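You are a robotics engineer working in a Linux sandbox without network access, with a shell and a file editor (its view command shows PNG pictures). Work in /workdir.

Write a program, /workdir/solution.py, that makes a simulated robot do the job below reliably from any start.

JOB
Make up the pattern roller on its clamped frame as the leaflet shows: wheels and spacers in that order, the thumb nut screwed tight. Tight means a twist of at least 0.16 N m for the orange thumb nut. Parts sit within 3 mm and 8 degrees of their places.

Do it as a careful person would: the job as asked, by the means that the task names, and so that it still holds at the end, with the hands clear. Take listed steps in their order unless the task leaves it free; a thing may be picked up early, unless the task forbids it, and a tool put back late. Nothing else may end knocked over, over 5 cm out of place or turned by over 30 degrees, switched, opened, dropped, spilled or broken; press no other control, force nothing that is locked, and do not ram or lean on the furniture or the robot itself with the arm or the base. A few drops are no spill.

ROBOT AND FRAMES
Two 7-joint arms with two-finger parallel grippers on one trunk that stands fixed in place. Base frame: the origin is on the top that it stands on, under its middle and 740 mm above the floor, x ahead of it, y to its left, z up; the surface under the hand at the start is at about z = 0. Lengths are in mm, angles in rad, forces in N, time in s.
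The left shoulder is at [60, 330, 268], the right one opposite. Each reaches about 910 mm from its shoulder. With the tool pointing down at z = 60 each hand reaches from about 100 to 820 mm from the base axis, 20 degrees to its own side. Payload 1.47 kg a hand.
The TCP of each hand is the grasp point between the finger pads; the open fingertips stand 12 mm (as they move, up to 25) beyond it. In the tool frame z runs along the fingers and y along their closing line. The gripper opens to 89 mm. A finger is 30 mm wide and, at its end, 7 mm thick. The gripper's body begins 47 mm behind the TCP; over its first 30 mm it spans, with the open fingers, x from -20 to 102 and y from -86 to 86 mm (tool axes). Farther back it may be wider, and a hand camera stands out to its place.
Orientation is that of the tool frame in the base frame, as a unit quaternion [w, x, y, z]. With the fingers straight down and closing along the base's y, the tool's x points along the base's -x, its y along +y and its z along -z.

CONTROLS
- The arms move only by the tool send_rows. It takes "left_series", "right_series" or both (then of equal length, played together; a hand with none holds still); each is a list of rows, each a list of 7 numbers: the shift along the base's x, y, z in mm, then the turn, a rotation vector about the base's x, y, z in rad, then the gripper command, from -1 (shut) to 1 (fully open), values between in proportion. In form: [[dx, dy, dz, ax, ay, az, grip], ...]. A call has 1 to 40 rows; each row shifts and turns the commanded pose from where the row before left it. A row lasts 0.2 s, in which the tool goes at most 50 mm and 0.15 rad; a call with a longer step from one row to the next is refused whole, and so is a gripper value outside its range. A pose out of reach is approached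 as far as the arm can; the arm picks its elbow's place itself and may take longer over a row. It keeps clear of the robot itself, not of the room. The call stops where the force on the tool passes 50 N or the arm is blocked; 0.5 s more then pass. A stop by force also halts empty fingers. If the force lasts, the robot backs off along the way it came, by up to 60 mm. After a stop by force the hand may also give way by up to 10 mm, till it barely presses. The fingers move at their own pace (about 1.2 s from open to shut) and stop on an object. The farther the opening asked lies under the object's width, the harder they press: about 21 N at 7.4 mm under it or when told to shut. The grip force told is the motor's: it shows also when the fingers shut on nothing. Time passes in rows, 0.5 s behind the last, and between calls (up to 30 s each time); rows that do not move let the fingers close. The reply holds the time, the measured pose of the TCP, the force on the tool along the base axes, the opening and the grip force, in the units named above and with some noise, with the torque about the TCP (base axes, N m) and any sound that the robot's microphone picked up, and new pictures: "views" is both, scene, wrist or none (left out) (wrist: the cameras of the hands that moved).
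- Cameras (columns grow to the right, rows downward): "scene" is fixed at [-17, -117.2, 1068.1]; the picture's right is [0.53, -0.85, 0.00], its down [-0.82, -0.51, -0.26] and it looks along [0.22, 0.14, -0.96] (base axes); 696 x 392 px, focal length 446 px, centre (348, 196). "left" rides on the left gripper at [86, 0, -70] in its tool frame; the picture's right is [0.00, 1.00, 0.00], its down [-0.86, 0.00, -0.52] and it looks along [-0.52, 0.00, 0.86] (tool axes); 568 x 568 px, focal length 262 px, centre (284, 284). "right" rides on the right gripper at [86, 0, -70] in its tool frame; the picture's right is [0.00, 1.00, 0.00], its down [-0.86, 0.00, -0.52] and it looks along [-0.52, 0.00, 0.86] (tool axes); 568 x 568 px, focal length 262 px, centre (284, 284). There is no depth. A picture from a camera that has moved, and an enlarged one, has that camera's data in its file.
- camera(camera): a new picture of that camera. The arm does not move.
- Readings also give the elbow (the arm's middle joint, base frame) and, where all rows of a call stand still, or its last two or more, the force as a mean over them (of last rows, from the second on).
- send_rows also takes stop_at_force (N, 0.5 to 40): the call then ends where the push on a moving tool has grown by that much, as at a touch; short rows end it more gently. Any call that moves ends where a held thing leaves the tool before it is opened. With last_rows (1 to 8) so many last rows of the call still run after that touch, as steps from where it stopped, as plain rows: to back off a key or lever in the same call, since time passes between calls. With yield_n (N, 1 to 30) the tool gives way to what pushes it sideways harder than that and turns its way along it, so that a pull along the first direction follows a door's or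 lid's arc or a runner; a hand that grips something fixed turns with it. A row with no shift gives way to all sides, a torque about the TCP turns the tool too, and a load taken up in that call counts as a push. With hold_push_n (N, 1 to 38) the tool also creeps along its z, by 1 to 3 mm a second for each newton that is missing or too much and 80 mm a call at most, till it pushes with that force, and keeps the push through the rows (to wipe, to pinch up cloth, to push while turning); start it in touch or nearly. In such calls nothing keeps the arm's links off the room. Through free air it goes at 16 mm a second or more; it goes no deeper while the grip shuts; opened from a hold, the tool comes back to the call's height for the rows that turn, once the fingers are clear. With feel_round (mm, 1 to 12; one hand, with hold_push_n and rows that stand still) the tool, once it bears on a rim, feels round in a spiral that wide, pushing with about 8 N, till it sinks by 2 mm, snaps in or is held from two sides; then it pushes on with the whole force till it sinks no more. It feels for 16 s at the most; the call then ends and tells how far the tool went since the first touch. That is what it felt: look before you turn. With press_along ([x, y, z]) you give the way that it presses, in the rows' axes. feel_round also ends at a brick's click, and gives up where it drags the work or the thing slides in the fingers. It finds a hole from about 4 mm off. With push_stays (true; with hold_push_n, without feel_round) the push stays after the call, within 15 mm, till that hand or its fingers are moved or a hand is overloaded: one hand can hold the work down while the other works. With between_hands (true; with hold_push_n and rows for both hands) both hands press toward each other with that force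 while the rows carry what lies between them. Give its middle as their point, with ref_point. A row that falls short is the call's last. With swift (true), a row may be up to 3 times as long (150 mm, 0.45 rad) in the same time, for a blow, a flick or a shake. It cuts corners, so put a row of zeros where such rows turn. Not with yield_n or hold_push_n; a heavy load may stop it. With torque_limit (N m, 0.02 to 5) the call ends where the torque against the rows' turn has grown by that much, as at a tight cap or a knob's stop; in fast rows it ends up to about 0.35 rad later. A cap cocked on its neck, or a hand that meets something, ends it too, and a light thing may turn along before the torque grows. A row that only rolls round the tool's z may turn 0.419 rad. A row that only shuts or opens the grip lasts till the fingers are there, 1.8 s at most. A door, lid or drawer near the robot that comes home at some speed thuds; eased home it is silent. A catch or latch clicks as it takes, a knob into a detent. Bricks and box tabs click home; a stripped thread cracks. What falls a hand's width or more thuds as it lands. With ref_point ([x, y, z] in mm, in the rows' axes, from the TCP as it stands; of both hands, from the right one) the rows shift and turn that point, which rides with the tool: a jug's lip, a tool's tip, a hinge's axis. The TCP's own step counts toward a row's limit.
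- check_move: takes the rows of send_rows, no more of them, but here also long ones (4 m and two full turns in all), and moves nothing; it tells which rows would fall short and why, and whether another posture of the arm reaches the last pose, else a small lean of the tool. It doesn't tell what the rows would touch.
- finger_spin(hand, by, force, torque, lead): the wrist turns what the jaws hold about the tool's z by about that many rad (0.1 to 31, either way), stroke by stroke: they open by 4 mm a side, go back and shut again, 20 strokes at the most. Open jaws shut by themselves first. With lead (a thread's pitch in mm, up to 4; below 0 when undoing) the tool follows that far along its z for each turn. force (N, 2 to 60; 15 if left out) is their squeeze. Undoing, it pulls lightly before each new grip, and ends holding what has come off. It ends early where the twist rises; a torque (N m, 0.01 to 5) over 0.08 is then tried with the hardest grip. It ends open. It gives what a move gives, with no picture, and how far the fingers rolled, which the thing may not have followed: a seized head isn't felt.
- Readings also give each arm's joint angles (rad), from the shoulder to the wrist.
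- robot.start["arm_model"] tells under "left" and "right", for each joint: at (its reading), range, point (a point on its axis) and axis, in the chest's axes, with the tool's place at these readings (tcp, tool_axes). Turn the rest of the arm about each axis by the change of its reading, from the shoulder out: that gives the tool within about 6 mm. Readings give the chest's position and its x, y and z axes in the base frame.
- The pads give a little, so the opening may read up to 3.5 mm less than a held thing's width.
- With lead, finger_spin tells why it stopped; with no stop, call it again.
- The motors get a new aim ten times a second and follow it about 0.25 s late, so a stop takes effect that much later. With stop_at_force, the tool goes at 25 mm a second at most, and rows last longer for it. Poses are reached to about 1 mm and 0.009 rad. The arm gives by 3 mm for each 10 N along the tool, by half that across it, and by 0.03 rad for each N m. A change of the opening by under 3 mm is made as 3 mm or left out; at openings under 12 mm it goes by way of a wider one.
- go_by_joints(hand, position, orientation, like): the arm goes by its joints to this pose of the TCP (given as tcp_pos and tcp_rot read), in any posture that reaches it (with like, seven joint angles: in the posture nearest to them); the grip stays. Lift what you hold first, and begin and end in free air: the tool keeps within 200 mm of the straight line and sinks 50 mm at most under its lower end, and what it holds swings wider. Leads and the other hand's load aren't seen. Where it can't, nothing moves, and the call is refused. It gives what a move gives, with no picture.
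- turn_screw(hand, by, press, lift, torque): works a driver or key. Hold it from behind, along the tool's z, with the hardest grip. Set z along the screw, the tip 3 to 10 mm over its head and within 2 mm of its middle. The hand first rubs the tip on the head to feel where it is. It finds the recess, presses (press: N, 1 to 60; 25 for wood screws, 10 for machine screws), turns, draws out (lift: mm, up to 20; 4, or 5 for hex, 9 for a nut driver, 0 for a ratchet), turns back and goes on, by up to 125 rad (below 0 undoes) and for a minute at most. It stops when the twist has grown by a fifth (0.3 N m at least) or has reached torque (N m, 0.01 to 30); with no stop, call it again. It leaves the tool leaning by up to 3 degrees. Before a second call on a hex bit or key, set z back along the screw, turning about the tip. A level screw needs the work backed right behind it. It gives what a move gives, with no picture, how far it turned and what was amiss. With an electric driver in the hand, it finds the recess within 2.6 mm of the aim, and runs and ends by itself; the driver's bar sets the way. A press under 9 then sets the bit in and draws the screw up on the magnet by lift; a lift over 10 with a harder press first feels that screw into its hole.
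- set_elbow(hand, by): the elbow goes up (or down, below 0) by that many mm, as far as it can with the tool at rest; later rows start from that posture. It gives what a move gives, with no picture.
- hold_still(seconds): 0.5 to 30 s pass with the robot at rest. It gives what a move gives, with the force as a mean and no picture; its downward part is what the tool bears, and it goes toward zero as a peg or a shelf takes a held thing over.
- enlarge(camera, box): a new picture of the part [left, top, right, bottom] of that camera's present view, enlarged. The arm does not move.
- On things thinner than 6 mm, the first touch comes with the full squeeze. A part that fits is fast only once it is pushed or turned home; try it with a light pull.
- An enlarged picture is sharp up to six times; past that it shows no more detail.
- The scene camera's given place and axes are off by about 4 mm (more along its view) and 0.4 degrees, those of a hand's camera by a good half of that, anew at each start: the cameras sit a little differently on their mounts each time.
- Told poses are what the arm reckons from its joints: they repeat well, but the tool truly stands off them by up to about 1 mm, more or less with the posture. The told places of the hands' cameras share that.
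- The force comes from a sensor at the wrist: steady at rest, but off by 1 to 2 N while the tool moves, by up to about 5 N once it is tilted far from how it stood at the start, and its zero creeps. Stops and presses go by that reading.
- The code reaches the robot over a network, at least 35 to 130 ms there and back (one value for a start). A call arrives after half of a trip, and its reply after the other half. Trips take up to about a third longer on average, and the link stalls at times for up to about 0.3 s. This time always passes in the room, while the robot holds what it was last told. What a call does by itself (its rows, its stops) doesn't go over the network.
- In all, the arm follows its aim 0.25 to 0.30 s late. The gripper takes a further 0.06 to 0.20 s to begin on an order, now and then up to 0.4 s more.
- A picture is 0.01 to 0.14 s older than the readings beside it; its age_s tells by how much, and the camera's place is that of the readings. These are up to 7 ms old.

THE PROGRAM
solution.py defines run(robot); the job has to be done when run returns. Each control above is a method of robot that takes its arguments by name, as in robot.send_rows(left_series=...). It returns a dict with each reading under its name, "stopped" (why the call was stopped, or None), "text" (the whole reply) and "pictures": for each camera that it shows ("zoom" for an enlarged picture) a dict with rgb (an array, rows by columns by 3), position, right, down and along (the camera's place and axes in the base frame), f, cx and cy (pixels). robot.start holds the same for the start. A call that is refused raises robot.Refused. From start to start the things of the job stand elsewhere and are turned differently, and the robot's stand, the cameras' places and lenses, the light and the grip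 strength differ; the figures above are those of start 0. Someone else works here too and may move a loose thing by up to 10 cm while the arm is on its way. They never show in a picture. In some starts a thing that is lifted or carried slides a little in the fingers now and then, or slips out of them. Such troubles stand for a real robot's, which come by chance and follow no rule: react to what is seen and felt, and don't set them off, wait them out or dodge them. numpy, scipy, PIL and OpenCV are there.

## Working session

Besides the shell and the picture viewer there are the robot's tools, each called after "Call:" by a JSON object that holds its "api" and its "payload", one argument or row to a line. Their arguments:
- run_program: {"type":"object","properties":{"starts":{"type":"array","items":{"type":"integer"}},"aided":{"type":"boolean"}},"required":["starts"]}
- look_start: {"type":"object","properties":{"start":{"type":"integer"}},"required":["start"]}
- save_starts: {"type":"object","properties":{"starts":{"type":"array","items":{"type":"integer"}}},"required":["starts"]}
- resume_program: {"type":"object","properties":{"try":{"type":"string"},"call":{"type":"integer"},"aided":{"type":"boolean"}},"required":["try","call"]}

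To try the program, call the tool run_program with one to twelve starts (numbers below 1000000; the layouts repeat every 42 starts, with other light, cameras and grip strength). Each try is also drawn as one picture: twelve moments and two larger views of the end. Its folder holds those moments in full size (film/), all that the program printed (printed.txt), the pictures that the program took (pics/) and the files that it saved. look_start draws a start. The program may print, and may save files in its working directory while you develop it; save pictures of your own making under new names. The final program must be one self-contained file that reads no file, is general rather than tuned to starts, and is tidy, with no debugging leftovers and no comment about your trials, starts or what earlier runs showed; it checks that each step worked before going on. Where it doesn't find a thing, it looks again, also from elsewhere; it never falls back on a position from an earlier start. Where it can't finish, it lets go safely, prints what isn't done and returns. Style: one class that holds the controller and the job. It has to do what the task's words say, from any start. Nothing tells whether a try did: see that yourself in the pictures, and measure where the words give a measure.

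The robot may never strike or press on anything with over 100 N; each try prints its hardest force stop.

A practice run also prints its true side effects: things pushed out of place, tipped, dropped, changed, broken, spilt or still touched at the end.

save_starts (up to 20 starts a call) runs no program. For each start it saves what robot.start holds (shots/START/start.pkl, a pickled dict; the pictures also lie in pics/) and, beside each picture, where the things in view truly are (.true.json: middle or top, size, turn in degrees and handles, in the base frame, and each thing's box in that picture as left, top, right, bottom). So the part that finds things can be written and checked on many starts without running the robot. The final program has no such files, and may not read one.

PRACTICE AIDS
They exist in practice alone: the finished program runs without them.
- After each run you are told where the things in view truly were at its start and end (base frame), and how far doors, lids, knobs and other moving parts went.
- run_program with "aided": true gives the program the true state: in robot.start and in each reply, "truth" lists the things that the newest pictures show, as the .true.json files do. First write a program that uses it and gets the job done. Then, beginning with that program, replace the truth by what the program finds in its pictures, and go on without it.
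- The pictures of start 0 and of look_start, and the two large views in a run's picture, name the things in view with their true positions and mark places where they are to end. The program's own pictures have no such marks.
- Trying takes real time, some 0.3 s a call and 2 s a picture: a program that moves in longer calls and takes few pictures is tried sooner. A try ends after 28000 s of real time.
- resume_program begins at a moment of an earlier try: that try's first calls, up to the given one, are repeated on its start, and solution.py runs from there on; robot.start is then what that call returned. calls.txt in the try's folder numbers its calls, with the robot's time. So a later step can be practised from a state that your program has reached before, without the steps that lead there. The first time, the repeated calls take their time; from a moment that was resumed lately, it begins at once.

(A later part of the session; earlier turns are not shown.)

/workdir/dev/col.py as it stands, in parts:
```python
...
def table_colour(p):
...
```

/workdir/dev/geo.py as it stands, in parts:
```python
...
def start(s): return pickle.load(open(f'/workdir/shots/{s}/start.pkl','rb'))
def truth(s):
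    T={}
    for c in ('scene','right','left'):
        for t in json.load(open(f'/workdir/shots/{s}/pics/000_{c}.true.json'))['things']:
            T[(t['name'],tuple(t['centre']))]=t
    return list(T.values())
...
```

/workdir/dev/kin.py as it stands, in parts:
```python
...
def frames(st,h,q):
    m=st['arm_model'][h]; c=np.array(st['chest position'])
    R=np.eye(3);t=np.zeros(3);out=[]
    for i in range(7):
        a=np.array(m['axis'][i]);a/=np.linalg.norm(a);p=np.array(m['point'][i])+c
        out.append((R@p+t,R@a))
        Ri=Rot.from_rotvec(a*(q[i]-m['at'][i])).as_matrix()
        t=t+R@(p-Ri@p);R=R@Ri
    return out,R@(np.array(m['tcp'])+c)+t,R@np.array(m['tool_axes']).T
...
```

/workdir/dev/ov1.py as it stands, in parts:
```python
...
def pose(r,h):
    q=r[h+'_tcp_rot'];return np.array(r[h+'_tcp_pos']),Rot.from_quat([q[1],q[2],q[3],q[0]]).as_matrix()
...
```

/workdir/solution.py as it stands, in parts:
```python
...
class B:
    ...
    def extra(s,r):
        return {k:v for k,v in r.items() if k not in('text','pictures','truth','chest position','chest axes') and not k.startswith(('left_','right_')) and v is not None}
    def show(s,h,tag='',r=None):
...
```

View /workdir/view/a.png

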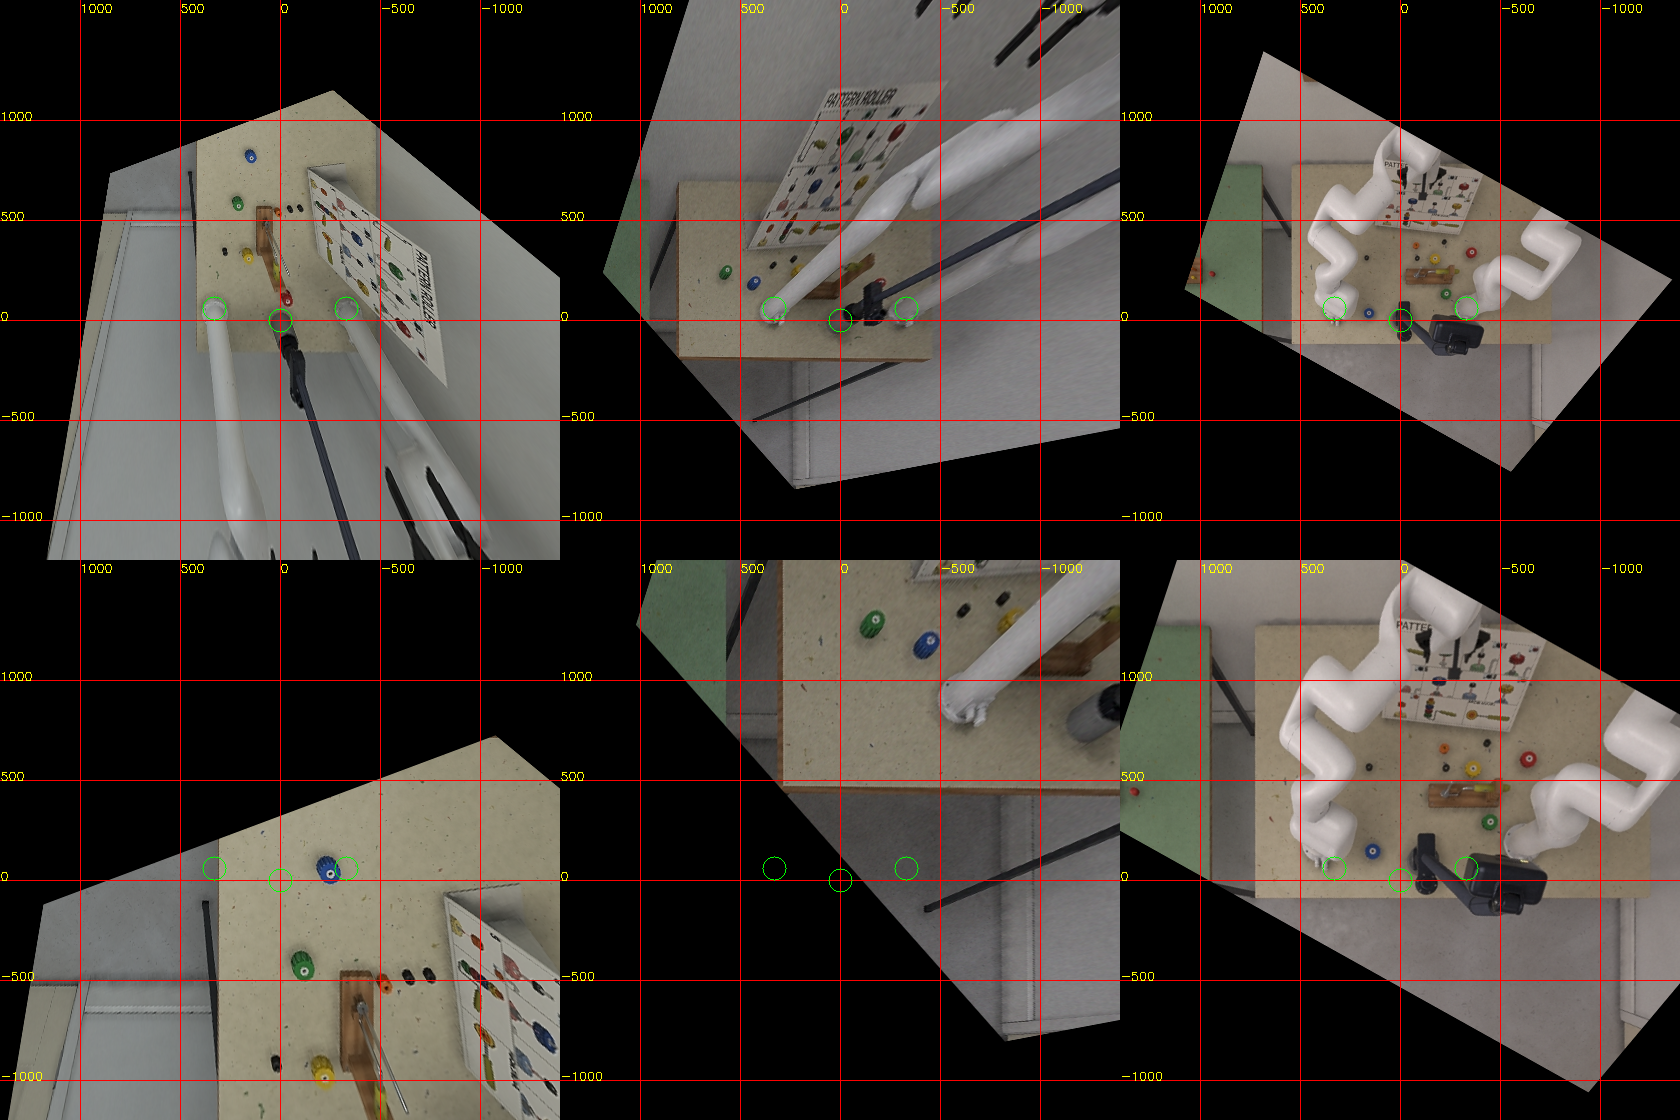

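```bash
mkdir -p /workdir/src; cd /workdir/src; cat > 00_head.py <<'E'
"""Make up the pattern roller: thread the wheels and spacers on the axle, screw the nut tight.

Lengths are in mm, angles in rad.  Poses are planned in joint space against a model of the
robot and of what the cameras have found; the last stretch of every approach is a straight,
force-guarded move.
"""
import itertools
from types import SimpleNamespace as Record

import cv2
import numpy as np
from scipy.optimize import least_squares, minimize
from scipy.spatial.transform import Rotation

HANDS = ("left", "right")
UP = np.array([0.0, 0.0, 1.0])

# The kit.  Parts: outer radius and height.
WHEELS = ("green", "red", "blue", "yellow")
SIZE = {**{wheel: (26.0, 20.0) for wheel in WHEELS}, "spacer": (12.0, 12.0), "nut": (15.0, 16.0)}
COLLAR_TOP, AXLE_TOP, AXLE_RADIUS = 31.0, 162.0, 4.0
TIGHT = 0.16

# The clamped frame, in its own axes (origin under the axle, x towards the handle):
# middle, half sizes, whether it is an upright cylinder.
FRAME_SOLIDS = (
    ((68, 0, 6), (115, 37, 6), False),
    ((148, 0, 58), (12, 28, 59), False),
    ((135, 0, 93), (62, 14, 14), False),
    ((60, 0, 93), (20, 5, 5), False),
    ((44, 0, 55), (6, 5, 42), False),
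    ((26, 0, 16), (16, 19, 9), False),
    ((0, 0, 16), (14, 0, 16), True),
    ((0, 0, 81), (4, 0, 81), True),
)

# The leaflet is an A3 sheet that leans back; places on it are (across, up) from the middle
# of its lower edge.  The four large wheel pictures are listed in the order of their steps.
SHEET_WIDTH, SHEET_HEIGHT, SHEET_LEAN = 420.0, 297.0, 0.475
WHEEL_PICTURES = ((-55, 233), (143, 234), (-53, 147), (147, 147))
E
cat > 30_wide.py <<'E'
    # ------------------------------------------------------------------ pictures

    def view_of(self, picture, camera):
        """A picture with its camera's pose, corrected by what is known of the mount."""
        axes = np.array([picture["right"], picture["down"], picture["along"]], float).T
        view = Record(camera=camera, rgb=picture["rgb"], f=picture["f"], masks=None,
                      centre=np.array([picture["cx"], picture["cy"]]) - 0.5,
                      told=(np.array(picture["position"], float), axes),
                      robot=self.robot_spheres(camera))
        view.position, view.axes = self.corrected(view, self.mount[camera])
        return view

    @staticmethod
    def corrected(view, mount):
        """Place and axes of a camera that is shifted and turned by mount in its own axes."""
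        position, axes = view.told
        return position + axes @ mount[:3], axes @ Rotation.from_rotvec(mount[3:]).as_matrix()

    @staticmethod
    def project(view, points):
        """Pixel coordinates of points; those behind the camera land far outside the picture."""
        local = (np.asarray(points, float) - view.position) @ view.axes
        pixels = view.centre + view.f * local[..., :2] / np.maximum(local[..., 2:], 1.0)
        return np.where(local[..., 2:] > 1.0, pixels, -1e4)

    @staticmethod
    def at_height(view, pixels, height):
        """Where the rays through pixels meet a level plane."""
        flat = (np.asarray(pixels, float) - view.centre) / view.f
        rays = np.concatenate([flat, np.ones_like(flat[..., :1])], -1) @ view.axes.T
        return view.position + rays * (height - view.position[2]) / np.minimum(rays[..., 2:], -1e-3)

    def sample(self, view, image, points):
        """Values of an image where points appear in it, NaN outside."""
        pixels = self.project(view, points).astype(np.float32)
        grid = pixels.reshape(-1, pixels.shape[-2], 2)
        values = cv2.remap(image, grid, None, cv2.INTER_LINEAR, borderValue=(np.nan,) * 4)
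        return values.reshape(pixels.shape[:-1] + image.shape[2:])

    @staticmethod
    def shades(view):
        """Per pixel: log of red over green, log of green over blue, brightest channel."""
        smooth = cv2.GaussianBlur(view.rgb.astype(np.float32), (0, 0), 0.8) + 2.0
        red, green, blue = np.log(smooth).transpose(2, 0, 1)
        return red - green, green - blue, smooth.max(2)

    def learn_table_colour(self, camera):
        """Take the commonest beige on the table's plane as this camera's colour reference."""
        grid = np.stack(np.meshgrid(np.arange(0, 700, 6.0), np.arange(-450, 450, 6.0), [0.0]), -1)
        found = np.concatenate([
            self.sample(view, cv2.blur(np.dstack(self.shades(view)), (5, 5)), grid[:, :, 0]).reshape(-1, 3)
            for view in self.views if view.camera == camera])
        found = found[found[:, 2] > 60]
        counts, reds, yellows = np.histogram2d(found[:, 0], found[:, 1], (40, 50), ((-0.16, 0.24), (-0.08, 0.42)))
        counts = cv2.GaussianBlur(counts, (0, 0), 1.5)
        peaks = np.argwhere((counts == cv2.dilate(counts, np.ones((7, 7)))) & (counts > 0.25 * counts.max()))
        red, yellow = peaks[np.argmax(peaks[:, 1])]
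        self.table_colour[camera] = (reds[red] + 0.005, yellows[yellow] + 0.005)

    def masks(self, view):
        """Which pixels have the colour of what, judged against the table top."""
        if view.masks is None:
            red, yellow, light = self.shades(view)
            red, yellow = red - self.table_colour[view.camera][0], yellow - self.table_colour[view.camera][1]
            beige = (np.abs(red) < 0.06) & (np.abs(yellow) < 0.07) & (light > 55)
            usual = np.median(light[beige]) if beige.sum() > 200 else 130.0
            weight = (beige & (light > 0.6 * usual)).astype(np.float32)
            around = (cv2.blur(weight * light, (101, 101)) + 0.02 * usual) / (cv2.blur(weight, (101, 101)) + 0.02)
            level = light / around
            golden = red + 0.15 * yellow > 0.23
            view.level = level
            view.masks = {
                "table": beige & (level > 0.6),
                "paper": (np.abs(red) < 0.1) & (yellow < -0.06) & (yellow > -0.3) & (level > 1.0),
                "wood": (red > 0.15) & (red < 0.42) & (yellow > 0.0) & (yellow < 0.4) & (level > 0.3),
                "olive": (red > -0.2) & (yellow > 0.4) & ~golden,
                "red": (red > 0.7) & (yellow < 0.25),
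                "nut": (red > 0.4) & (yellow > 0.4),
                "yellow": (red < 0.35) & (yellow > 0.7) & golden,
                "green": (red < -0.35) & (yellow > 0.15),
                "blue": (red < -0.22) & (yellow < -0.35),
                "spacer": (np.abs(red) < 0.2) & (yellow > -0.45) & (yellow < 0.2)
                          & ((level < 0.42) | ((level < 0.72) & (yellow < -0.06))),
            }
            view.masks["wheel"] = np.any([view.masks[wheel] for wheel in WHEELS], 0)
        return view.masks

    def evidence(self, views, colour, points, blur):
        """The share of the views that show a colour at each of the points."""
        total, count = 0.0, 0.0
        for view in views:
            mask = cv2.GaussianBlur(self.masks(view)[colour].astype(np.float32), (0, 0), blur)
            values = self.sample(view, mask, points)
            total, count = total + np.nan_to_num(values), count + np.isfinite(values)
        return total / np.maximum(count, 1)

    # ------------------------------------------------------------------ the fixed things

    @staticmethod
    def placed(pose, points):
        """Points given in the axes of a thing that stands at pose (x, y, yaw)."""
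        return np.asarray(points, float) @ Rotation.from_rotvec(pose[2] * UP).as_matrix().T + [*pose[:2], 0]

    @staticmethod
    def on_sheet(places):
        """Places on the leaflet's sheet as points in the leaflet's axes."""
        across, up = np.asarray(places, float).T
        return np.stack([across, up * np.sin(SHEET_LEAN), up * np.cos(SHEET_LEAN)], -1)

    def find_pattern(self, pattern):
        """Pose and score of a thing, given as rows of (colour, weight, points at one height)."""
        step, reach = 6.0, 50
        xs, ys = np.arange(-300, 1200, step), np.arange(-900, 900, step)
        maps = [weight / len(points) * self.evidence(self.views, colour, np.stack(np.broadcast_arrays(
            xs[:, None], ys, points[0][2]), -1), 1.5) for colour, weight, points in pattern]
        best = (-np.inf, None)
        for yaw in np.arange(0, 2 * np.pi, 0.05):
            score = 0.0
            for layer, (_, _, points) in zip(maps, pattern):
                for i, j in np.rint(self.placed((0, 0, yaw), points)[:, :2] / step).astype(int) + reach:
                    score = score + layer[i:len(xs) - 2 * reach + i, j:len(ys) - 2 * reach + j]
            i, j = np.unravel_index(np.argmax(score), score.shape)
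            best = max(best, (score[i, j], (xs[i + reach], ys[j + reach], yaw)))
        layers = [(view, 0.3 if view.camera == "scene" else 1.0, {
            colour: cv2.GaussianBlur(self.masks(view)[colour].astype(np.float32), (0, 0), 2.0)
            for colour, _, _ in pattern}) for view in self.views]

        def misfit(pose):
            return -sum(trust * weight * np.nan_to_num(self.sample(view, images[colour], self.placed(pose, points))).mean()
                        for view, trust, images in layers for colour, weight, points in pattern)

        simplex = np.array(best[1]) + np.vstack([np.zeros(3), np.diag([6, 6, 0.04])])
        fit = minimize(misfit, best[1], method="Nelder-Mead",
                       options={"initial_simplex": simplex, "xatol": 0.2, "fatol": 1e-3, "maxfev": 120})
        return fit.x, best[0] / sum(weight for _, weight, _ in pattern if weight > 0)

    def find_frame(self):
        """The clamp by its wooden board and post and the roller's olive handle."""
        along = np.arange(-30, 171, 20)
        return self.find_pattern((
            ("wood", 1.0, [(x, y, 12) for x in along for y in (-29, 29)] + [(-39, y, 12) for y in (-15, 0, 15)] * 2),
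            ("wood", -0.7, [(x, y, 3) for x in along[:7] for y in (-45, 45)] + [(-54, y, 3) for y in (-20, 0, 20)] * 2),
            ("olive", 1.0, [(x, 0, 93) for x in (82, 92, 102, 112, 122, 180)]),
            ("olive", -0.3, [(x, 0, 93) for x in (45, 55, 65)]),
            ("wood", 0.5, [(x, y, 116) for x in (142, 154) for y in (-12, 0, 12)])))

    def find_leaflet(self):
        """The leaflet by its white sheet and the layout of the pictures on it."""
        rows = (("wheel", 1.0, (-65, -45, 133, 153), 233), ("wheel", 1.0, (-63, -43, 137, 157), 147),
                ("wheel", 0.5, (-62, 64, 88), 52), ("olive", 1.0, (-10, 10, 135, 160, 185), 48),
                ("olive", 0.3, (-150, -125), 222), ("paper", 0.5, (-195, -110, 10, 110, 195), 20),
                ("paper", 0.3, (-195, -110, -10, 90, 195), 135), ("paper", 0.2, (60, 120, 190), 285),
                ("paper", -0.3, (-180, -90, 0, 90, 180), -12))
        return self.find_pattern([(colour, weight, self.on_sheet([(u, up) for u in across]))
                                  for colour, weight, across, up in rows])

    def read_order(self):
        """The wheels in the order of the leaflet's steps, or None while that is not clear."""
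        patch = np.array([(u, v) for u in range(-16, 17, 4) for v in range(-9, 10, 3)])
        points = np.array([self.placed(self.leaflet, self.on_sheet(patch + place)) for place in WHEEL_PICTURES])
        seen = np.array([self.evidence(self.views, wheel, points, 0.5).mean(1) for wheel in WHEELS])
        order = seen.argmax(0)
        clear = len(set(order)) == len(WHEELS) and np.all(seen.max(0) > 0.08 + 0.7 * seen.sum(0))
        return [WHEELS[i] for i in order] if clear else None

    def find_table(self):
        """The table top: its yaw, with y towards the wall behind the leaflet, and its extent."""
        step = 8.0
        grid = np.stack(np.broadcast_arrays(np.arange(-500, 1400, step)[:, None], np.arange(-1100, 1100, step), 0.0), -1)
        top = (self.evidence(self.views, "table", grid, 2.0) > 0.3).astype(np.uint8)
        top = cv2.morphologyEx(top, cv2.MORPH_OPEN, np.ones((7, 7)))
        _, labels, stats, middles = cv2.connectedComponentsWithStats(cv2.dilate(top, np.ones((5, 5))))
        points = grid[(labels == 1 + np.argmax(stats[1:, 4])) & (top > 0)]
        known = [[0, 0, 0], *(self.arm[hand].shoulder for hand in HANDS)]
        points = np.vstack([points, *(np.array(known) + 110 * np.array(way) for way in self.ring(12))])
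        back = self.placed((0, 0, self.leaflet[2]), [0, 1, 0])
        yaws = self.frame[2] + np.arange(-0.2, 0.2, 0.01)
        yaws += np.pi * (self.placed((0, 0, self.frame[2]), [0, 1, 0]) @ back < 0)
        spans = [self.placed((0, 0, -yaw), points)[:, :2] for yaw in yaws]
        best = np.argmin([np.ptp(span[:, 1]) for span in spans])
        return Record(yaw=yaws[best], low=spans[best].min(0), high=spans[best].max(0))

    @staticmethod
    def ring(count):
        """Evenly spread unit vectors in the level plane."""
        angles = np.arange(count) * 2 * np.pi / count
        return np.stack([np.cos(angles), np.sin(angles), 0 * angles], -1)
E
cd ../dev; cat > t_wide.py <<'E'
from geo import *
import time,sys
src=open('../src/00_head.py').read()+'\nclass J:\n'+open('../src/30_wide.py').read()
exec(src)
J.robot_spheres=lambda s,c:None
ims=[]
for s in [int(a) for a in sys.argv[1:]] or sorted(int(x) for x in os.listdir('../shots')):
    st=start(s);j=J();j.mount={c:np.zeros(6) for c in st['pictures']};j.table_colour={}
    j.arm={'left':Record(shoulder=np.array([60,330,268.])),'right':Record(shoulder=np.array([60,-330,268.]))}
    t0=time.time()
    j.views=[j.view_of(p,c) for c,p in st['pictures'].items()]
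    for c in st['pictures']: j.learn_table_colour(c)
    j.frame,fs=j.find_frame();j.leaflet,ls=j.find_leaflet();T=j.find_table()
    t=[t for t in truth(s) if t['name']=='leaflet'][0];y=np.radians(t['yaw'])
    o=np.array(t['centre'][:2])-96.5*np.array([-np.sin(y),np.cos(y)])
    e=j.placed((0,0,-y),[*(j.leaflet[:2]-o),0])[:2]
    fl=j.placed((0,0,-T.yaw),[*j.frame[:2],0])
    print(s,'F',j.frame[:2].round(),round(np.degrees(j.frame[2])),round(fs,2),'L',e.round(),round((np.degrees(j.leaflet[2]-y)+180)%360-180,1),round(ls,2),j.read_order()==list(WHEELS) or j.read_order(),'T',round(np.degrees((T.yaw-j.frame[2]+1)%np.pi-1)),(T.high-T.low).round(),round(T.high[1]-fl[1]),np.array(list(j.table_colour.values())).ravel(),round(time.time()-t0,1))
E
python3 t_wide.py
```

```text
0 F [220.  31.] 270 0.86 L [3. 3.] 0.2 0.55 True T 0 [1314.  895.] 557 [ 0.07  0.1  -0.05  0.04  0.05  0.1 ] 0.7
1 F [315. 222.] 227 0.73 L [4. 5.] 0.2 0.72 True T -5 [1351.  916.] 557 [0.08 0.21 0.1  0.21 0.11 0.21] 0.7
2 F [ 215. -169.] 270 0.78 L [1. 6.] -0.5 0.64 True T 0 [1312.  897.] 565 [0.03 0.16 0.07 0.18 0.08 0.2 ] 0.6
3 F [266. -70.] 270 0.86 L [1. 3.] -0.4 0.5 True T 0 [1296.  939.] 562 [0.07 0.16 0.05 0.14 0.07 0.16] 0.7
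4 F [167. -22.] 271 0.88 L [2. 3.] -0.8 0.55 None T -1 [1318.  900.] 567 [0.07 0.16 0.05 0.16 0.07 0.16] 0.7
5 F [315. 227.] 227 0.66 L [0. 3.] -0.3 0.59 True T -2 [1401.  934.] 574 [0.11 0.15 0.08 0.12 0.08 0.14] 0.7
6 F [219. -74.] 270 0.78 L [-1.  4.] -0.1 0.54 True T 1 [1292.  900.] 565 [0.11 0.17 0.08 0.16 0.05 0.16] 0.6
7 F [315. 225.] 224 0.77 L [1. 7.] -1.5 0.47 True T 4 [1387.  969.] 603 [ 0.08  0.21 -0.02  0.16  0.07  0.18] 0.7
8 F [315. 295.] 225 0.71 L [3. 5.] -0.6 0.58 True T 0 [1344.  899.] 556 [0.08 0.2  0.08 0.2  0.12 0.17] 0.6
9 F [529.  85.] 181 0.79 L [4. 3.] -0.4 0.56 True T -2 [1303.  947.] 602 [0.03 0.17 0.03 0.14 0.13 0.21] 0.6
10 F [ 214. -166.] 271 0.6 L [-1.  2.] 0.2 0.59 True T -1 [1298.  905.] 564 [0.08 0.18 0.05 0.16 0.07 0.16] 0.7
11 F [529.  85.] 180 0.69 L [2. 2.] -0.4 0.51 None T -2 [1266.  909.] 567 [0.03 0.1  0.05 0.1  0.02 0.1 ] 0.6
12 F [ 204. -175.] 315 0.76 L [2. 5.] -0.2 0.57 True T -1 [1337.  921.] 584 [0.08 0.2  0.07 0.21 0.08 0.17] 0.6
13 F [215. 229.] 270 0.67 L [3. 3.] -0.5 0.58 None T -1 [1304.  891.] 566 [0.05 0.15 0.03 0.15 0.05 0.14] 0.6
14 F [526.  85.] 180 0.75 L [4. 4.] -0.8 0.47 True T 0 [1347.  917.] 565 [0.11 0.15 0.08 0.12 0.05 0.12] 0.6
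15 F [ 270. -119.] 270 0.85 L [1. 6.] -0.2 0.47 True T 1 [1289.  947.] 567 [0.05 0.14 0.02 0.12 0.02 0.14] 0.7
16 F [430.  87.] 181 0.78 L [3. 2.] 0.3 0.5 True T -2 [1322.  914.] 567 [0.08 0.18 0.05 0.16 0.05 0.15] 0.7
17 F [215. 128.] 271 0.77 L [3. 5.] -0.7 0.53 True T -1 [1304.  898.] 573 [0.07 0.16 0.11 0.21 0.13 0.21] 0.6
18 F [ 270. -182.] 316 0.74 L [-0.  6.] -0.9 0.52 True T -1 [1299.  937.] 578 [0.05 0.16 0.08 0.17 0.08 0.2 ] 0.6
19 F [220. -41.] 268 0.47 L [-3.  4.] -1.1 0.57 None T 2 [1184.  882.] 552 [0.08 0.18 0.13 0.22 0.12 0.22] 0.6
20 F [212. 129.] 271 0.85 L [5. 3.] 0.0 0.49 None T -1 [1307.  898.] 570 [0.07 0.17 0.08 0.16 0.07 0.17] 0.6
21 F [ 269. -120.] 269 0.71 L [1. 4.] -0.7 0.67 True T 2 [1319.  933.] 555 [0.02 0.14 0.03 0.12 0.12 0.21] 0.7
22 F [528.  84.] 181 0.74 L [1. 7.] -0.8 0.6 True T -3 [1306.  920.] 574 [0.08 0.21 0.08 0.21 0.05 0.17] 0.6
23 F [ 268. -190.] 271 0.48 L [3. 5.] -0.5 0.54 None T -4 [1373. 1071.] 601 [0.05 0.12 0.02 0.07 0.05 0.12] 0.6
24 F [529.  88.] 181 0.78 L [3. 2.] -0.7 0.61 True T -2 [1336.  905.] 563 [0.03 0.17 0.1  0.17 0.08 0.17] 0.7
25 F [468. -85.] -1 0.62 L [-0.  3.] -0.7 0.62 None T -11 [1581. 1216.] 667 [0.08 0.18 0.1  0.21 0.08 0.2 ] 0.7
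26 F [216. -69.] 270 0.84 L [0. 3.] -0.4 0.55 True T -1 [1300.  908.] 568 [0.07 0.16 0.08 0.16 0.03 0.15] 0.6
27 F [194. -42.] 273 0.53 L [-1.  4.] -0.5 0.49 True T -3 [1296.  899.] 588 [0.12 0.2  0.1  0.18 0.08 0.17] 0.6
28 F [166. 176.] 270 0.86 L [3. 6.] -0.8 0.59 True T 0 [1313.  906.] 565 [0.05 0.12 0.08 0.16 0.08 0.16] 0.6
29 F [ 267. -117.] 270 0.78 L [1. 4.] -0.8 0.56 None T 1 [1312.  939.] 562 [0.08 0.18 0.11 0.21 0.13 0.21] 0.6
30 F [530.  82.] 180 0.69 L [2. 7.] -0.6 0.55 True T 0 [1282.  916.] 561 [0.11 0.21 0.1  0.2  0.12 0.21] 0.6
31 F [166. -15.] 271 0.89 L [0. 1.] -0.0 0.52 None T -1 [1265.  897.] 566 [0.05 0.16 0.05 0.14 0.05 0.16] 0.6
32 F [215. -72.] 270 0.88 L [3. 4.] -1.3 0.57 True T -6 [1346.  961.] 627 [0.03 0.1  0.18 0.16 0.02 0.1 ] 0.6
33 F [215. 158.] 265 0.53 L [-0.  2.] -0.7 0.6 True T 5 [1304.  890.] 565 [0.08 0.17 0.05 0.17 0.05 0.16] 0.6
34 F [160. -70.] 269 0.84 L [ 3. -1.] -0.7 0.59 True T 1 [1304.  904.] 571 [0.13 0.21 0.1  0.12 0.13 0.16] 0.6
35 F [216.  29.] 269 0.67 L [3. 3.] -0.8 0.6 True T 2 [1305.  893.] 567 [0.11 0.15 0.03 0.12 0.08 0.18] 0.7
36 F [ 267. -121.] 269 0.75 L [4. 4.] 0.3 0.54 True T 2 [1312.  938.] 564 [0.05 0.2  0.07 0.18 0.08 0.18] 0.7
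37 F [115. 215.] 276 0.53 L [6. 3.] 0.0 0.55 True T -6 [1305.  913.] 610 [0.05 0.15 0.08 0.16 0.03 0.16] 0.6
38 F [529.  82.] 181 0.77 L [4. 6.] -0.5 0.53 True T 1 [1356.  963.] 589 [0.08 0.24 0.03 0.2  0.11 0.24] 0.6
39 F [215.  30.] 271 0.84 L [3. 3.] -0.1 0.57 True T -1 [1299.  894.] 560 [ 0.07  0.17 -0.07  0.1   0.03  0.15] 0.6
40 F [214. 233.] 269 0.75 L [3. 3.] -0.6 0.55 True T 2 [1313.  908.] 568 [0.07 0.18 0.13 0.22 0.1  0.21] 0.6
41 F [ 273. -182.] 316 0.72 L [4. 4.] -0.4 0.67 True T -2 [1331.  935.] 573 [0.08 0.12 0.08 0.16 0.11 0.16] 0.6
42 F [218.  31.] 269 0.85 L [3. 7.] -0.7 0.58 True T 1 [1312.  890.] 562 [0.05 0.15 0.08 0.16 0.13 0.21] 0.7
43 F [315. 226.] 227 0.78 L [2. 2.] -0.3 0.62 True T -5 [1361.  920.] 563 [0.13 0.22 0.07 0.17 0.05 0.16] 0.7
44 F [ 216. -170.] 270 0.75 L [1. 6.] -0.1 0.56 None T 0 [1297.  897.] 565 [0.05 0.1  0.08 0.15 0.05 0.12] 0.6
45 F [261. -70.] 270 0.76 L [5. 2.] -0.7 0.55 True T 1 [1433.  935.] 565 [0.07 0.14 0.05 0.1  0.02 0.12] 0.6
84 F [213.  30.] 271 0.85 L [2. 4.] -0.4 0.49 True T -1 [1305.  896.] 567 [0.03 0.16 0.05 0.17 0.01 0.15] 0.6
85 F [318. 223.] 224 0.5 L [-1.  4.] -0.3 0.46 True T 1 [1314.  935.] 572 [0.11 0.23 0.11 0.21 0.07 0.21] 0.7
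86 F [ 213. -171.] 268 0.48 L [5. 3.] -0.3 0.54 True T 2 [1296.  890.] 568 [0.1  0.21 0.08 0.18 0.05 0.18] 0.6
126 F [218.  32.] 269 0.86 L [-0.  7.] -0.3 0.59 True T 1 [1311.  892.] 563 [0.03 0.16 0.03 0.15 0.03 0.16] 0.6
```

```bash
cd /workdir/src; cat >> 00_head.py <<'E'

# The right arm's links as capsules (link, one end, other end, radius); the left arm is its
# mirror image.  Links 0 to 3 are measured from the shoulder, 4 from the elbow, 5 and 6 from
# the wrist, all with the arm stretched upwards.
ARM_CAPSULES = (
    (0, (0, 0, -250), (0, 0, -100), 46), (0, (-55, 0, -240), (-85, 0, -240), 22),
    (1, (0, 0, -60), (0, 0, 0), 48), (1, (0, 25, 0), (0, 25, 0), 46),
    (2, (0, 80, 0), (0, 75, 130), 45), (2, (0, 35, 140), (0, 0, 150), 47), (2, (0, 0, 190), (0, 0, 190), 47),
    (3, (0, 0, 230), (45, 20, 285), 48), (3, (52, -25, 293), (52, -25, 293), 46),
    (4, (0, -80, 0), (-77, -70, 85), 42), (4, (-77, -35, 85), (-77, 0, 90), 44), (4, (-77, 0, 130), (-77, 0, 170), 43),
    (5, (0, 0, -140), (0, 0, -110), 42), (5, (0, -30, -90), (0, -52, -60), 33), (5, (0, -50, -30), (0, -48, 0), 35),
    (6, (0, -5, 0), (0, 25, 0), 42), (6, (-38, 10, 5), (-38, 10, 5), 42), (6, (-76, 0, -5), (-76, 0, 55), 38),
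)
# The hand without its fingers, as spheres (x, y, z, radius) in the tool's axes.
HAND_SPHERES = (
    *((x, y, -57, 10) for x in (-15, 15) for y in (-42, -21, 0, 21, 42)),
    *((0, y, -78, 28) for y in (-26, 0, 26)), (0, -20, -104, 33), (0, 20, -104, 33),
    (0, -10, -132, 38), (0, 10, -132, 38), (0, 0, -165, 39), (0, -42, -164, 11), (0, 42, -164, 11),
    (-42, 0, -99, 25), (91, 0, -81, 21), (68, 0, -101, 7), (52, 0, -111, 7),
)
CAMERA_PLACE = np.array([86.0, 0.0, -70.0])
CAMERA_AXES = np.array([[0, 1, 0], [-0.857, 0, -0.516], [-0.516, 0, 0.857]]).T
PALM, FULL_OPENING, FINGER_HALF_WIDTH = 47.0, 89.0, 15.0
PARKED = np.array([0.0, -0.2, 0.0, 0.95, 0.0, 2.3, 0.0])

# The trunk between the arms: middle, half sizes, upright cylinder or not, lean about y.
TRUNK_SOLIDS = (
    ((0, 0, 45), (49, 0, 45), True, 0.0),
    ((-18, 0, 100), (88, 32, 16), False, 0.0),
    ((-95, 0, 480), (16, 16, 400), False, -0.24),
    ((-150, 0, 900), (130, 110, 130), False, 0.0),
)
E
sed -i 's/^from scipy.optimize import least_squares, minimize/from scipy.optimize import least_squares, minimize\nfrom scipy.sparse.csgraph import dijkstra/' 00_head.py
cat > 10_model.py <<'E'
    # ------------------------------------------------------------------ the robot's model

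    def build_arm(self, hand):
        """Link lengths, joint senses and limits from the robot's own description."""
        model = self.robot.start["arm_model"][hand]
        turn, shift, points, axes = Rotation.identity(), np.zeros(3), [], []
        for point, axis, reading in zip(model["point"], model["axis"], model["at"]):
            points.append(turn.apply(point) + shift)
            axes.append(turn.apply(axis))
            turn = turn * Rotation.from_rotvec(-reading * np.array(axis))
            shift = points[-1] - turn.apply(point)
        sense = np.sign(np.sum(axes, 1))
        spheres = [(link, *(np.array(a) + share * np.subtract(b, a)) * (1, sense[0], 1), radius)
                   for link, a, b, radius in ARM_CAPSULES
                   for share in np.linspace(0, 1, 1 + int(np.ceil(np.linalg.norm(np.subtract(b, a)) / radius)))]
        return Record(shoulder=points[0] + self.robot.start["chest position"], upper=points[3] - points[0],
                      fore=points[4] - points[3], wrist=points[6] - points[4], sense=sense,
                      tool=np.linalg.norm(turn.apply(model["tcp"]) + shift - points[6]),
                      limits=np.sort(np.array(model["range"]) * sense[:, None], 1), spheres=np.array(spheres))

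    @staticmethod
    def turned(axis, angles):
        """Rotation matrices about the y axis (1) or the z axis (2)."""
        angles = np.asarray(angles, float)
        i, j = (2, 0) if axis == 1 else (0, 1)
        turns = np.zeros(angles.shape + (3, 3))
        turns[..., axis, axis] = 1
        turns[..., i, i] = turns[..., j, j] = np.cos(angles)
        turns[..., j, i], turns[..., i, j] = np.sin(angles), -np.sin(angles)
        return turns

    def pointing(self, heading, tilt=0.0):
        """Tool axes: fingers down, camera side towards heading and raised by tilt."""
        return self.turned(2, heading) @ self.turned(1, -np.asarray(tilt)) @ np.diag([1.0, -1.0, -1.0])

    def links(self, hand, postures):
        """Origins and axes of the links 0 to 6 and of the tool, for rows of joint angles."""
        arm, postures = self.arm[hand], np.atleast_2d(postures)
        axes = [np.broadcast_to(np.eye(3), (len(postures), 3, 3))]
        for joint in range(7):
            axes.append(axes[-1] @ self.turned(2 - joint % 2, postures[:, joint]))
        axes[7] = axes[7] * (-1, -1, 1)
        shoulder = np.broadcast_to(arm.shoulder, (len(postures), 3))
        elbow = shoulder + axes[3] @ arm.upper
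        wrist = elbow + axes[4] @ arm.fore
        tcp = wrist + axes[6] @ arm.wrist + arm.tool * axes[7][:, :, 2]
        return np.stack([shoulder] * 4 + [elbow, wrist, wrist, tcp], 1), np.stack(axes, 1)

    def solve(self, hand, position, axes, swing=0.0, branch=1):
        """Joint angles for tool poses, NaN where there are none.

        swing turns the wrist about the tool away from the arm's plane; branch (1 or -1) is
        the side on which the elbow stands.  All arguments may be arrays of equal length.
        """
        arm = self.arm[hand]
        flange = axes * (-1, -1, 1)
        outward = np.einsum("...ji,...j->...i", flange, (position - arm.shoulder) * (1, 1, 0))
        roll = self.wrapped(np.pi - np.arctan2(outward[..., 1], outward[..., 0]) + swing)
        sixth = flange @ self.turned(2, -roll)
        span = position - arm.tool * axes[..., 2] - sixth @ arm.wrist - arm.shoulder
        upper, fore = np.linalg.norm(arm.upper), np.linalg.norm(arm.fore)
        with np.errstate(invalid="ignore"):
            elbow = np.arccos((np.sum(span ** 2, -1) - upper ** 2 - fore ** 2) / (2 * upper * fore))
            elbow += np.arctan2(arm.upper[0], arm.upper[2]) - np.arctan2(arm.fore[0], arm.fore[2])
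            inner = self.turned(1, -elbow) @ arm.upper + arm.fore
            local = np.einsum("...ji,...j->...i", sixth, span)
            pitch = self.wrapped(np.arctan2(-local[..., 0], local[..., 2]) - branch * np.arccos(
                inner[..., 2] / np.hypot(local[..., 0], local[..., 2])))
        fifth = sixth @ self.turned(1, -pitch)
        local = np.einsum("...ji,...j->...i", fifth, span) * np.sign(inner[..., :1])
        twist = np.arctan2(-local[..., 1], local[..., 0])
        third = fifth @ self.turned(2, -twist) @ self.turned(1, -elbow)
        side = np.where(third[..., 2, 0] > 0, -1.0, 1.0)
        postures = np.stack(np.broadcast_arrays(
            np.arctan2(side * third[..., 1, 2], side * third[..., 0, 2]),
            side * np.arccos(np.clip(third[..., 2, 2], -1, 1)),
            np.arctan2(side * third[..., 2, 1], -side * third[..., 2, 0]), elbow, twist, pitch, roll), -1)
        within = np.all((postures > arm.limits[:, 0] + 0.08) & (postures < arm.limits[:, 1] - 0.08), -1)
        return np.where(within[..., None], postures, np.nan)

    @staticmethod
    def wrapped(angles):
        return (angles + np.pi) % (2 * np.pi) - np.pi

    @staticmethod
    def finger_reach(opening):
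        """How far the fingertips stand beyond the TCP; the linkage draws them in as they open."""
        return np.sqrt(55.0 ** 2 - (opening / 2 - 9.0) ** 2) - 29.9

    def body(self, hand, postures, opening, load=None):
        """The arm as spheres: middles for each posture, radii and the links they belong to."""
        tip, inner = self.finger_reach(opening), opening / 2
        knuckle = np.array([0, 44 + 0.39 * opening, tip - 68 - 0.1 * opening, 10])
        hinge = np.array([0, inner + 9, tip - 44, 12])
        finger = [*((x, inner + 3.5, tip - 3.5, 3.7) for x in (-11.5, -4, 4, 11.5)),
                  *((x, inner + 6.5, tip - depth, 7.5) for x in (-8, 8) for depth in (15, 29)),
                  hinge, (hinge + knuckle) / 2, knuckle]
        spheres = np.vstack([HAND_SPHERES, finger, np.array(finger) * (1, -1, 1, 1)])
        if load is not None:
            spheres = np.vstack([spheres, (0, 0, tip - 6, SIZE[load][0] + 2)])
        spheres = np.vstack([self.arm[hand].spheres, np.insert(spheres, 0, 7, 1)])
        link = spheres[:, 0].astype(int)
        origins, axes = self.links(hand, postures)
        return origins[:, link] + np.einsum("nmij,mj->nmi", axes[:, link], spheres[:, 1:4]), spheres[:, 4], link

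    def robot_spheres(self, hands=HANDS):
        """Middles and radii of the spheres of these arms as they stand."""
        bodies = [self.body(hand, self.posture(hand), self.opening(hand)) for hand in hands]
        return np.vstack([middles[0] for middles, _, _ in bodies]), np.hstack([radii for _, radii, _ in bodies])

    # ------------------------------------------------------------------ the room's model

    def fixtures(self):
        """Trunk, frame, stack and leaflet as solids (middle, axes, half sizes, round, berth)."""
        solids = [(middle, self.turned(1, lean), half, is_round, 3.0) for middle, half, is_round, lean in TRUNK_SOLIDS]
        if self.frame is not None:
            solids += [(self.placed(self.frame, middle), self.turned(2, self.frame[2]), half, is_round, 2.0)
                       for middle, half, is_round in FRAME_SOLIDS]
            if self.stack:
                half = (self.stack_top() - COLLAR_TOP) / 2
                solids.append(((*self.frame[:2], COLLAR_TOP + half), np.eye(3), (SIZE["red"][0], 0, half), True, 1.0))
        if self.leaflet is not None:
            turn = self.turned(2, self.leaflet[2])
            solids += [(self.placed(self.leaflet, self.on_sheet((0, SHEET_HEIGHT / 2))),
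                        turn @ Rotation.from_rotvec([-SHEET_LEAN, 0, 0]).as_matrix(),
                        (SHEET_WIDTH / 2, 3, SHEET_HEIGHT / 2), False, 10.0),
                       (self.placed(self.leaflet, (0, 135, 70)), turn, (SHEET_WIDTH / 2 - 10, 58, 70), False, 8.0)]
        return solids

    def loose_solids(self, ignore=None):
        """The parts that lie on the table, as solids."""
        return [(part.middle, np.eye(3), (SIZE[part.kind][0], 0, part.middle[2]), True, 2.0)
                for part in self.parts if part is not ignore]

    @staticmethod
    def distances(points, solids):
        """For each point the least distance to any solid, less that solid's berth."""
        least = np.full(points.shape[:-1], np.inf)
        for middle, axes, half, is_round, berth in solids:
            local = np.abs((points - middle) @ axes)
            if is_round:
                local[..., 0], local[..., 1] = np.hypot(local[..., 0], local[..., 1]), -1e3
            local -= half
            outside = np.sqrt(np.sum(np.maximum(local, 0) ** 2, -1))
            least = np.minimum(least, outside + np.minimum(local.max(-1), 0) - berth)
        return least

    def clearance(self, hand, postures, opening, solids, load=None, at_work=False, other=None):
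        """For each posture the free room round the arm, below zero where it comes too near.

        at_work lets the hand come down to the table; other is the posture of the other arm,
        if not its present one.
        """
        middles, radii, link = self.body(hand, postures, opening, load)
        moving = link > 1
        points, sizes = middles[:, moving], radii[moving] + np.where(link[moving] < 7, 6.0, 0.0)
        gaps = np.minimum(self.distances(points, solids), points[..., 2] + at_work * 100 * (radii[moving] < 8))
        if self.table is not None:
            local = (points @ self.turned(2, self.table.yaw))[..., :2]
            gaps = np.minimum(gaps, np.minimum(local - self.table.low + 250, self.table.high + (250, 0) - local).min(-1))
        least = (gaps - sizes).min(1)
        partner = HANDS[1 - HANDS.index(hand)]
        others, other_radii, _ = self.body(partner, self.posture(partner) if other is None else other, self.opening(partner))
        least = np.minimum(least, self.gaps(points, radii[moving], others, other_radii).min((1, 2)) - 10)
        near, far = link < 6, link > 3
        apart = (link[far][None, :] - link[near][:, None] > 2) | ((link[far] == 7) & (link[near] == 5)[:, None])
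        own = self.gaps(middles[:, near], radii[near], middles[:, far], radii[far])
        return np.minimum(least, np.where(apart, own, np.inf).min((1, 2)) - 6)

    @staticmethod
    def gaps(middles, radii, other_middles, other_radii):
        """The gaps between the spheres of two sets, posture by posture."""
        squares = (np.sum(middles ** 2, -1)[:, :, None] + np.sum(other_middles ** 2, -1)[:, None, :]
                   - 2 * middles @ other_middles.transpose(0, 2, 1))
        return np.sqrt(np.maximum(squares, 0)) - radii[:, None] - other_radii

    def in_sight(self, view, points, solids, border=8):
        """Which points lie inside a picture with neither a solid nor the robot before them."""
        points = np.atleast_2d(points)
        seen = np.all(np.abs(self.project(view, points) - view.centre) < view.half - border, -1) \
            if view.half is None else np.all(np.abs(self.project(view, points) - view.half) < view.half - border, -1)
        rays = points - view.position
        for middle, axes, half, is_round, _ in solids:
            half = np.array((half[0], half[0], half[2]) if is_round else half)
            origin, ways = (view.position - middle) @ axes, rays @ axes + 1e-9
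            one, two = (-half - origin) / ways, (half - origin) / ways
            enter, leave = np.minimum(one, two).max(-1), np.maximum(one, two).min(-1)
            seen &= (enter > leave) | (enter > 1) | (leave < 0)
        middles, radii = view.robot[0] - view.position, view.robot[1]
        lengths = np.linalg.norm(rays, axis=-1, keepdims=True)
        along = rays / lengths @ middles.T
        squares = np.sum(middles ** 2, -1)
        blocked = (squares - along ** 2 < radii ** 2) & (along > 0) & (along < lengths) & (squares > radii ** 2)
        return seen & ~blocked.any(-1)
E
python3 - <<'E'
import re
s=open('/workdir/src/10_model.py').read()
s=s.replace("""        seen = np.all(np.abs(self.project(view, points) - view.centre) < view.half - border, -1) \\
            if view.half is None else np.all(np.abs(self.project(view, points) - view.half) < view.half - border, -1)
""","""        seen = np.all(np.abs(self.project(view, points) - view.half) < view.half - border, -1)
""")
open('/workdir/src/10_model.py','w').write(s)
s=open('/workdir/src/30_wide.py').read()
s=s.replace("""                      told=(np.array(picture["position"], float), axes),
                      robot=self.robot_spheres(camera))""","""                      half=np.array(picture["rgb"].shape[1::-1]) / 2,
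                      told=(np.array(picture["position"], float), axes), robot=self.robot_spheres())""")
a=s.index("    def find_table");b=s.index("    @staticmethod\n    def ring")
s=s[:a]+'''    def find_table(self):
        """The table top: its yaw, with y towards the wall behind the leaflet, and its extent."""
        step = 6.0
        grid = np.stack(np.broadcast_arrays(np.arange(-500, 1400, step)[:, None], np.arange(-1100, 1100, step), 0.0), -1)
        top = (self.evidence(self.views, "table", grid, 2.0) > 0.3).astype(np.uint8)
        top = cv2.morphologyEx(top, cv2.MORPH_OPEN, np.ones((9, 9)))
        _, labels, stats, _ = cv2.connectedComponentsWithStats(cv2.dilate(top, np.ones((7, 7))))
        points = grid[(labels == 1 + np.argmax(stats[1:, 4])) & (top > 0)]
        ahead = self.frame[2] + np.pi * (np.cos(self.frame[2] - self.leaflet[2]) < 0)
        behind_leaflet = self.placed((0, 0, -ahead), self.placed(self.leaflet, (0, 200, 0)))[1]
        edges = np.arange(behind_leaflet, behind_leaflet + 500, 2.0)
        best = (0.0, ahead, behind_leaflet + 50)
        for yaw in ahead + np.arange(-0.12, 0.121, 0.01):
            depths = np.sort(self.placed((0, 0, -yaw), points)[:, 1])
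            before, at, beyond = (np.searchsorted(depths, edges + shift) for shift in (-18, 0, 18))
            fall = (at - before) - (beyond - at)
            best = max(best, (fall.max(), yaw, edges[np.argmax(fall)]))
        _, yaw, wall = best
        feet = self.placed((0, 0, -yaw), [self.arm[hand].shoulder for hand in HANDS])[:, :2]
        low, high = np.percentile(self.placed((0, 0, -yaw), points)[:, :2], (0.5, 99.5), axis=0)
        return Record(yaw=yaw, low=np.minimum(low, feet.min(0) - 100),
                      high=np.maximum((high[0], wall), feet.max(0) + (100, 140)))

'''+s[b:]
open('/workdir/src/30_wide.py','w').write(s)
E
cat > 05_init.py <<'E'


class RollerJob:
    """Controls the robot and does the job."""

    def __init__(self, robot):
        self.robot = robot
        self.state = robot.start
        self.arm = {hand: self.build_arm(hand) for hand in HANDS}
        self.grip = {hand: 1.0 for hand in HANDS}
        self.load = {hand: None for hand in HANDS}
        self.mount = {camera: np.zeros(6) for camera in robot.start["pictures"]}
        self.table_colour = {}
        self.views = []
        self.frame = self.leaflet = self.table = None
        self.parts = []
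        self.stack = []
        self.stations = {}
        self.random = np.random.default_rng(0)

    # ------------------------------------------------------------------ readings

    def call(self, control, **arguments):
        """Use a control and keep its readings."""
        reply = getattr(self.robot, control)(**arguments)
        if "left_tcp_pos" in reply:
            self.state = reply
        return reply

    def position(self, hand):
        return np.array(self.state[hand + "_tcp_pos"], float)

    def axes(self, hand):
        return Rotation.from_quat(np.roll(self.state[hand + "_tcp_rot"], -1)).as_matrix()

    def posture(self, hand):
        return np.array(self.state[hand + "_joint angles"]) * self.arm[hand].sense

    def opening(self, hand):
        return self.state[hand + "_gripper_width"]

    def stack_top(self):
        return COLLAR_TOP + sum(SIZE[kind][1] for kind in self.stack)

E
cd ../dev; cat > mk.py <<'E'
import glob,sys
def source(): return ''.join(open(f).read()+('\n' if i and not open(f).read().endswith('\n\n') and f!=sorted(glob.glob('/workdir/src/[0-9]*.py'))[-1] else '') for i,f in enumerate(sorted(glob.glob('/workdir/src/[0-9]*.py'))))
if __name__=='__main__':
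    s=source()
    for extra in sys.argv[1:]: s+='\n\n'+open(f'/workdir/dev/{extra}.py').read()
    compile(s,'solution.py','exec')
    open('/workdir/solution.py','w').write(s)
    print(len(s.splitlines()),'lines')
E
cat > off.py <<'E'
from geo import *
import time,sys,mk
open('/workdir/dev/_cur.py','w').write(mk.source())
from _cur import *
def job(s,look=True):
    st=start(s);j=RollerJob(Record(start=st,Refused=ValueError))
    if look:
        j.views=[j.view_of(p,c) for c,p in st['pictures'].items()]
        for c in st['pictures']: j.learn_table_colour(c)
        j.frame,fs=j.find_frame();j.leaflet,ls=j.find_leaflet();j.table=j.find_table()
    return j
ALL=sorted(int(x) for x in os.listdir('/workdir/shots'))
E
cat > t1.py <<'E'
from off import *
out=[]
for s in ALL:
    j=job(s);T=j.table
    fl=j.placed((0,0,-T.yaw),[*j.frame[:2],0])
    c=[j.clearance(h,j.posture(h),89,j.fixtures())[0] for h in HANDS]
    P=[j.clearance(h,PARKED,89,j.fixtures(),other=PARKED)[0] for h in HANDS]
    out.append(f"{s}: {np.degrees(j.wrapped(T.yaw*8)/8):.0f} {T.high[1]-fl[1]:.0f} c{c[0]:.0f},{c[1]:.0f} p{P[0]:.0f},{P[1]:.0f}")
print(' | '.join(out))
h='left';print(j.links(h,j.posture(h))[0][0,7],j.position(h));print(j.links(h,j.posture(h))[1][0,7]-j.axes(h))
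for sw in (0,0.3,-0.3,1,3):
  for br in (1,-1):
    q=j.solve(h,np.array([400,200,100.]),j.pointing(0.5,0.2),sw,br);o,a=j.links(h,np.nan_to_num(q));print(sw,br,q,o[0,7],np.abs(a[0,7]-j.pointing(.5,.2)).max().round(4))
t=time.time();j.clearance(h,np.zeros((1000,7)),50,j.fixtures());print(time.time()-t)
E
python3 t1.py
```

```text
0: 0 556 c41,42 p41,42 | 1: -2 551 c42,42 p42,42 | 2: 1 557 c41,42 p41,42 | 3: -0 560 c42,42 p42,42 | 4: 1 565 c42,42 p42,42 | 5: 0 568 c42,42 p42,42 | 6: 0 563 c42,42 p42,42 | 7: 0 571 c42,42 p42,42 | 8: -1 549 c42,42 p42,13 | 9: -1 565 c41,-3 p41,16 | 10: -0 565 c42,41 p42,41 | 11: 1 563 c42,42 p42,27 | 12: -1 576 c42,42 p42,42 | 13: 0 563 c42,42 p42,42 | 14: 2 560 c41,12 p41,33 | 15: -0 566 c42,42 p42,42 | 16: 0 565 c42,2 p42,22 | 17: -1 572 c42,41 p42,41 | 18: 0 568 c41,41 p41,41 | 19: 0 554 c42,42 p42,42 | 20: -0 565 c42,42 p42,42 | 21: 1 555 c42,42 p42,42 | 22: 1 559 c42,23 p42,25 | 23: 0 564 c42,42 p42,42 | 24: 2 570 c42,42 p42,42 | 25: -1 566 c42,42 p32,42 | 26: 0 562 c42,42 p42,42 | 27: -0 584 c41,41 p41,41 | 28: 0 569 c41,41 p41,41 | 29: -0 561 c42,42 p42,42 | 30: 1 555 c42,40 p42,26 | 31: -0 567 c42,42 p42,42 | 32: -1 561 c42,42 p42,42 | 33: 1 557 c42,42 p42,42 | 34: -2 556 c42,42 p42,42 | 35: 0 565 c42,42 p42,42 | 36: 2 553 c42,42 p42,42 | 37: 1 612 c42,42 p42,42 | 38: -1 563 c42,21 p42,12 | 39: -0 557 c42,42 p42,42 | 40: 0 561 c42,42 p42,42 | 41: -1 562 c42,42 p42,42 | 42: 1 561 c41,41 p41,41 | 43: 0 571 c42,42 p42,42 | 44: -0 559 c42,42 p42,42 | 45: 2 551 c42,42 p42,42 | 84: 4 528 c42,42 p42,42 | 85: -6 520 c42,42 p42,10 | 86: -1 561 c42,42 p42,42 | 126: 0 559 c42,41 p42,41
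[382.05 260.48 396.41] [382.  261.  396.4]
[[ 0.  0. -0.]
 [ 0. -0.  0.]
 [ 0.  0.  0.]]
0 1 [ 0.38 -0.29 -0.85  2.71 -0.1   0.51 -0.87] [399.98 199.95  99.99] 0.0
0 -1 [nan nan nan nan nan nan nan] [ -40.9   329.84 1150.38] 1.9801
0.3 1 [ 0.69 -0.47 -1.21  2.69 -0.51  0.58 -0.57] [399.98 199.96  99.98] 0.0
0.3 -1 [nan nan nan nan nan nan nan] [ -40.9   329.84 1150.38] 1.9801
-0.3 1 [-0.4  -0.19 -0.02  2.7   0.31  0.53 -1.17] [399.98 199.95 100.  ] 0.0
-0.3 -1 [nan nan nan nan nan nan nan] [ -40.9   329.84 1150.38] 1.9801
1 1 [nan nan nan nan nan nan nan] [ -40.9   329.84 1150.38] 1.9801
1 -1 [nan nan nan nan nan nan nan] [ -40.9   329.84 1150.38] 1.9801
3 1 [nan nan nan nan nan nan nan] [ -40.9   329.84 1150.38] 1.9801
3 -1 [nan nan nan nan nan nan nan] [ -40.9   329.84 1150.38] 1.9801
0.34317851066589355
```

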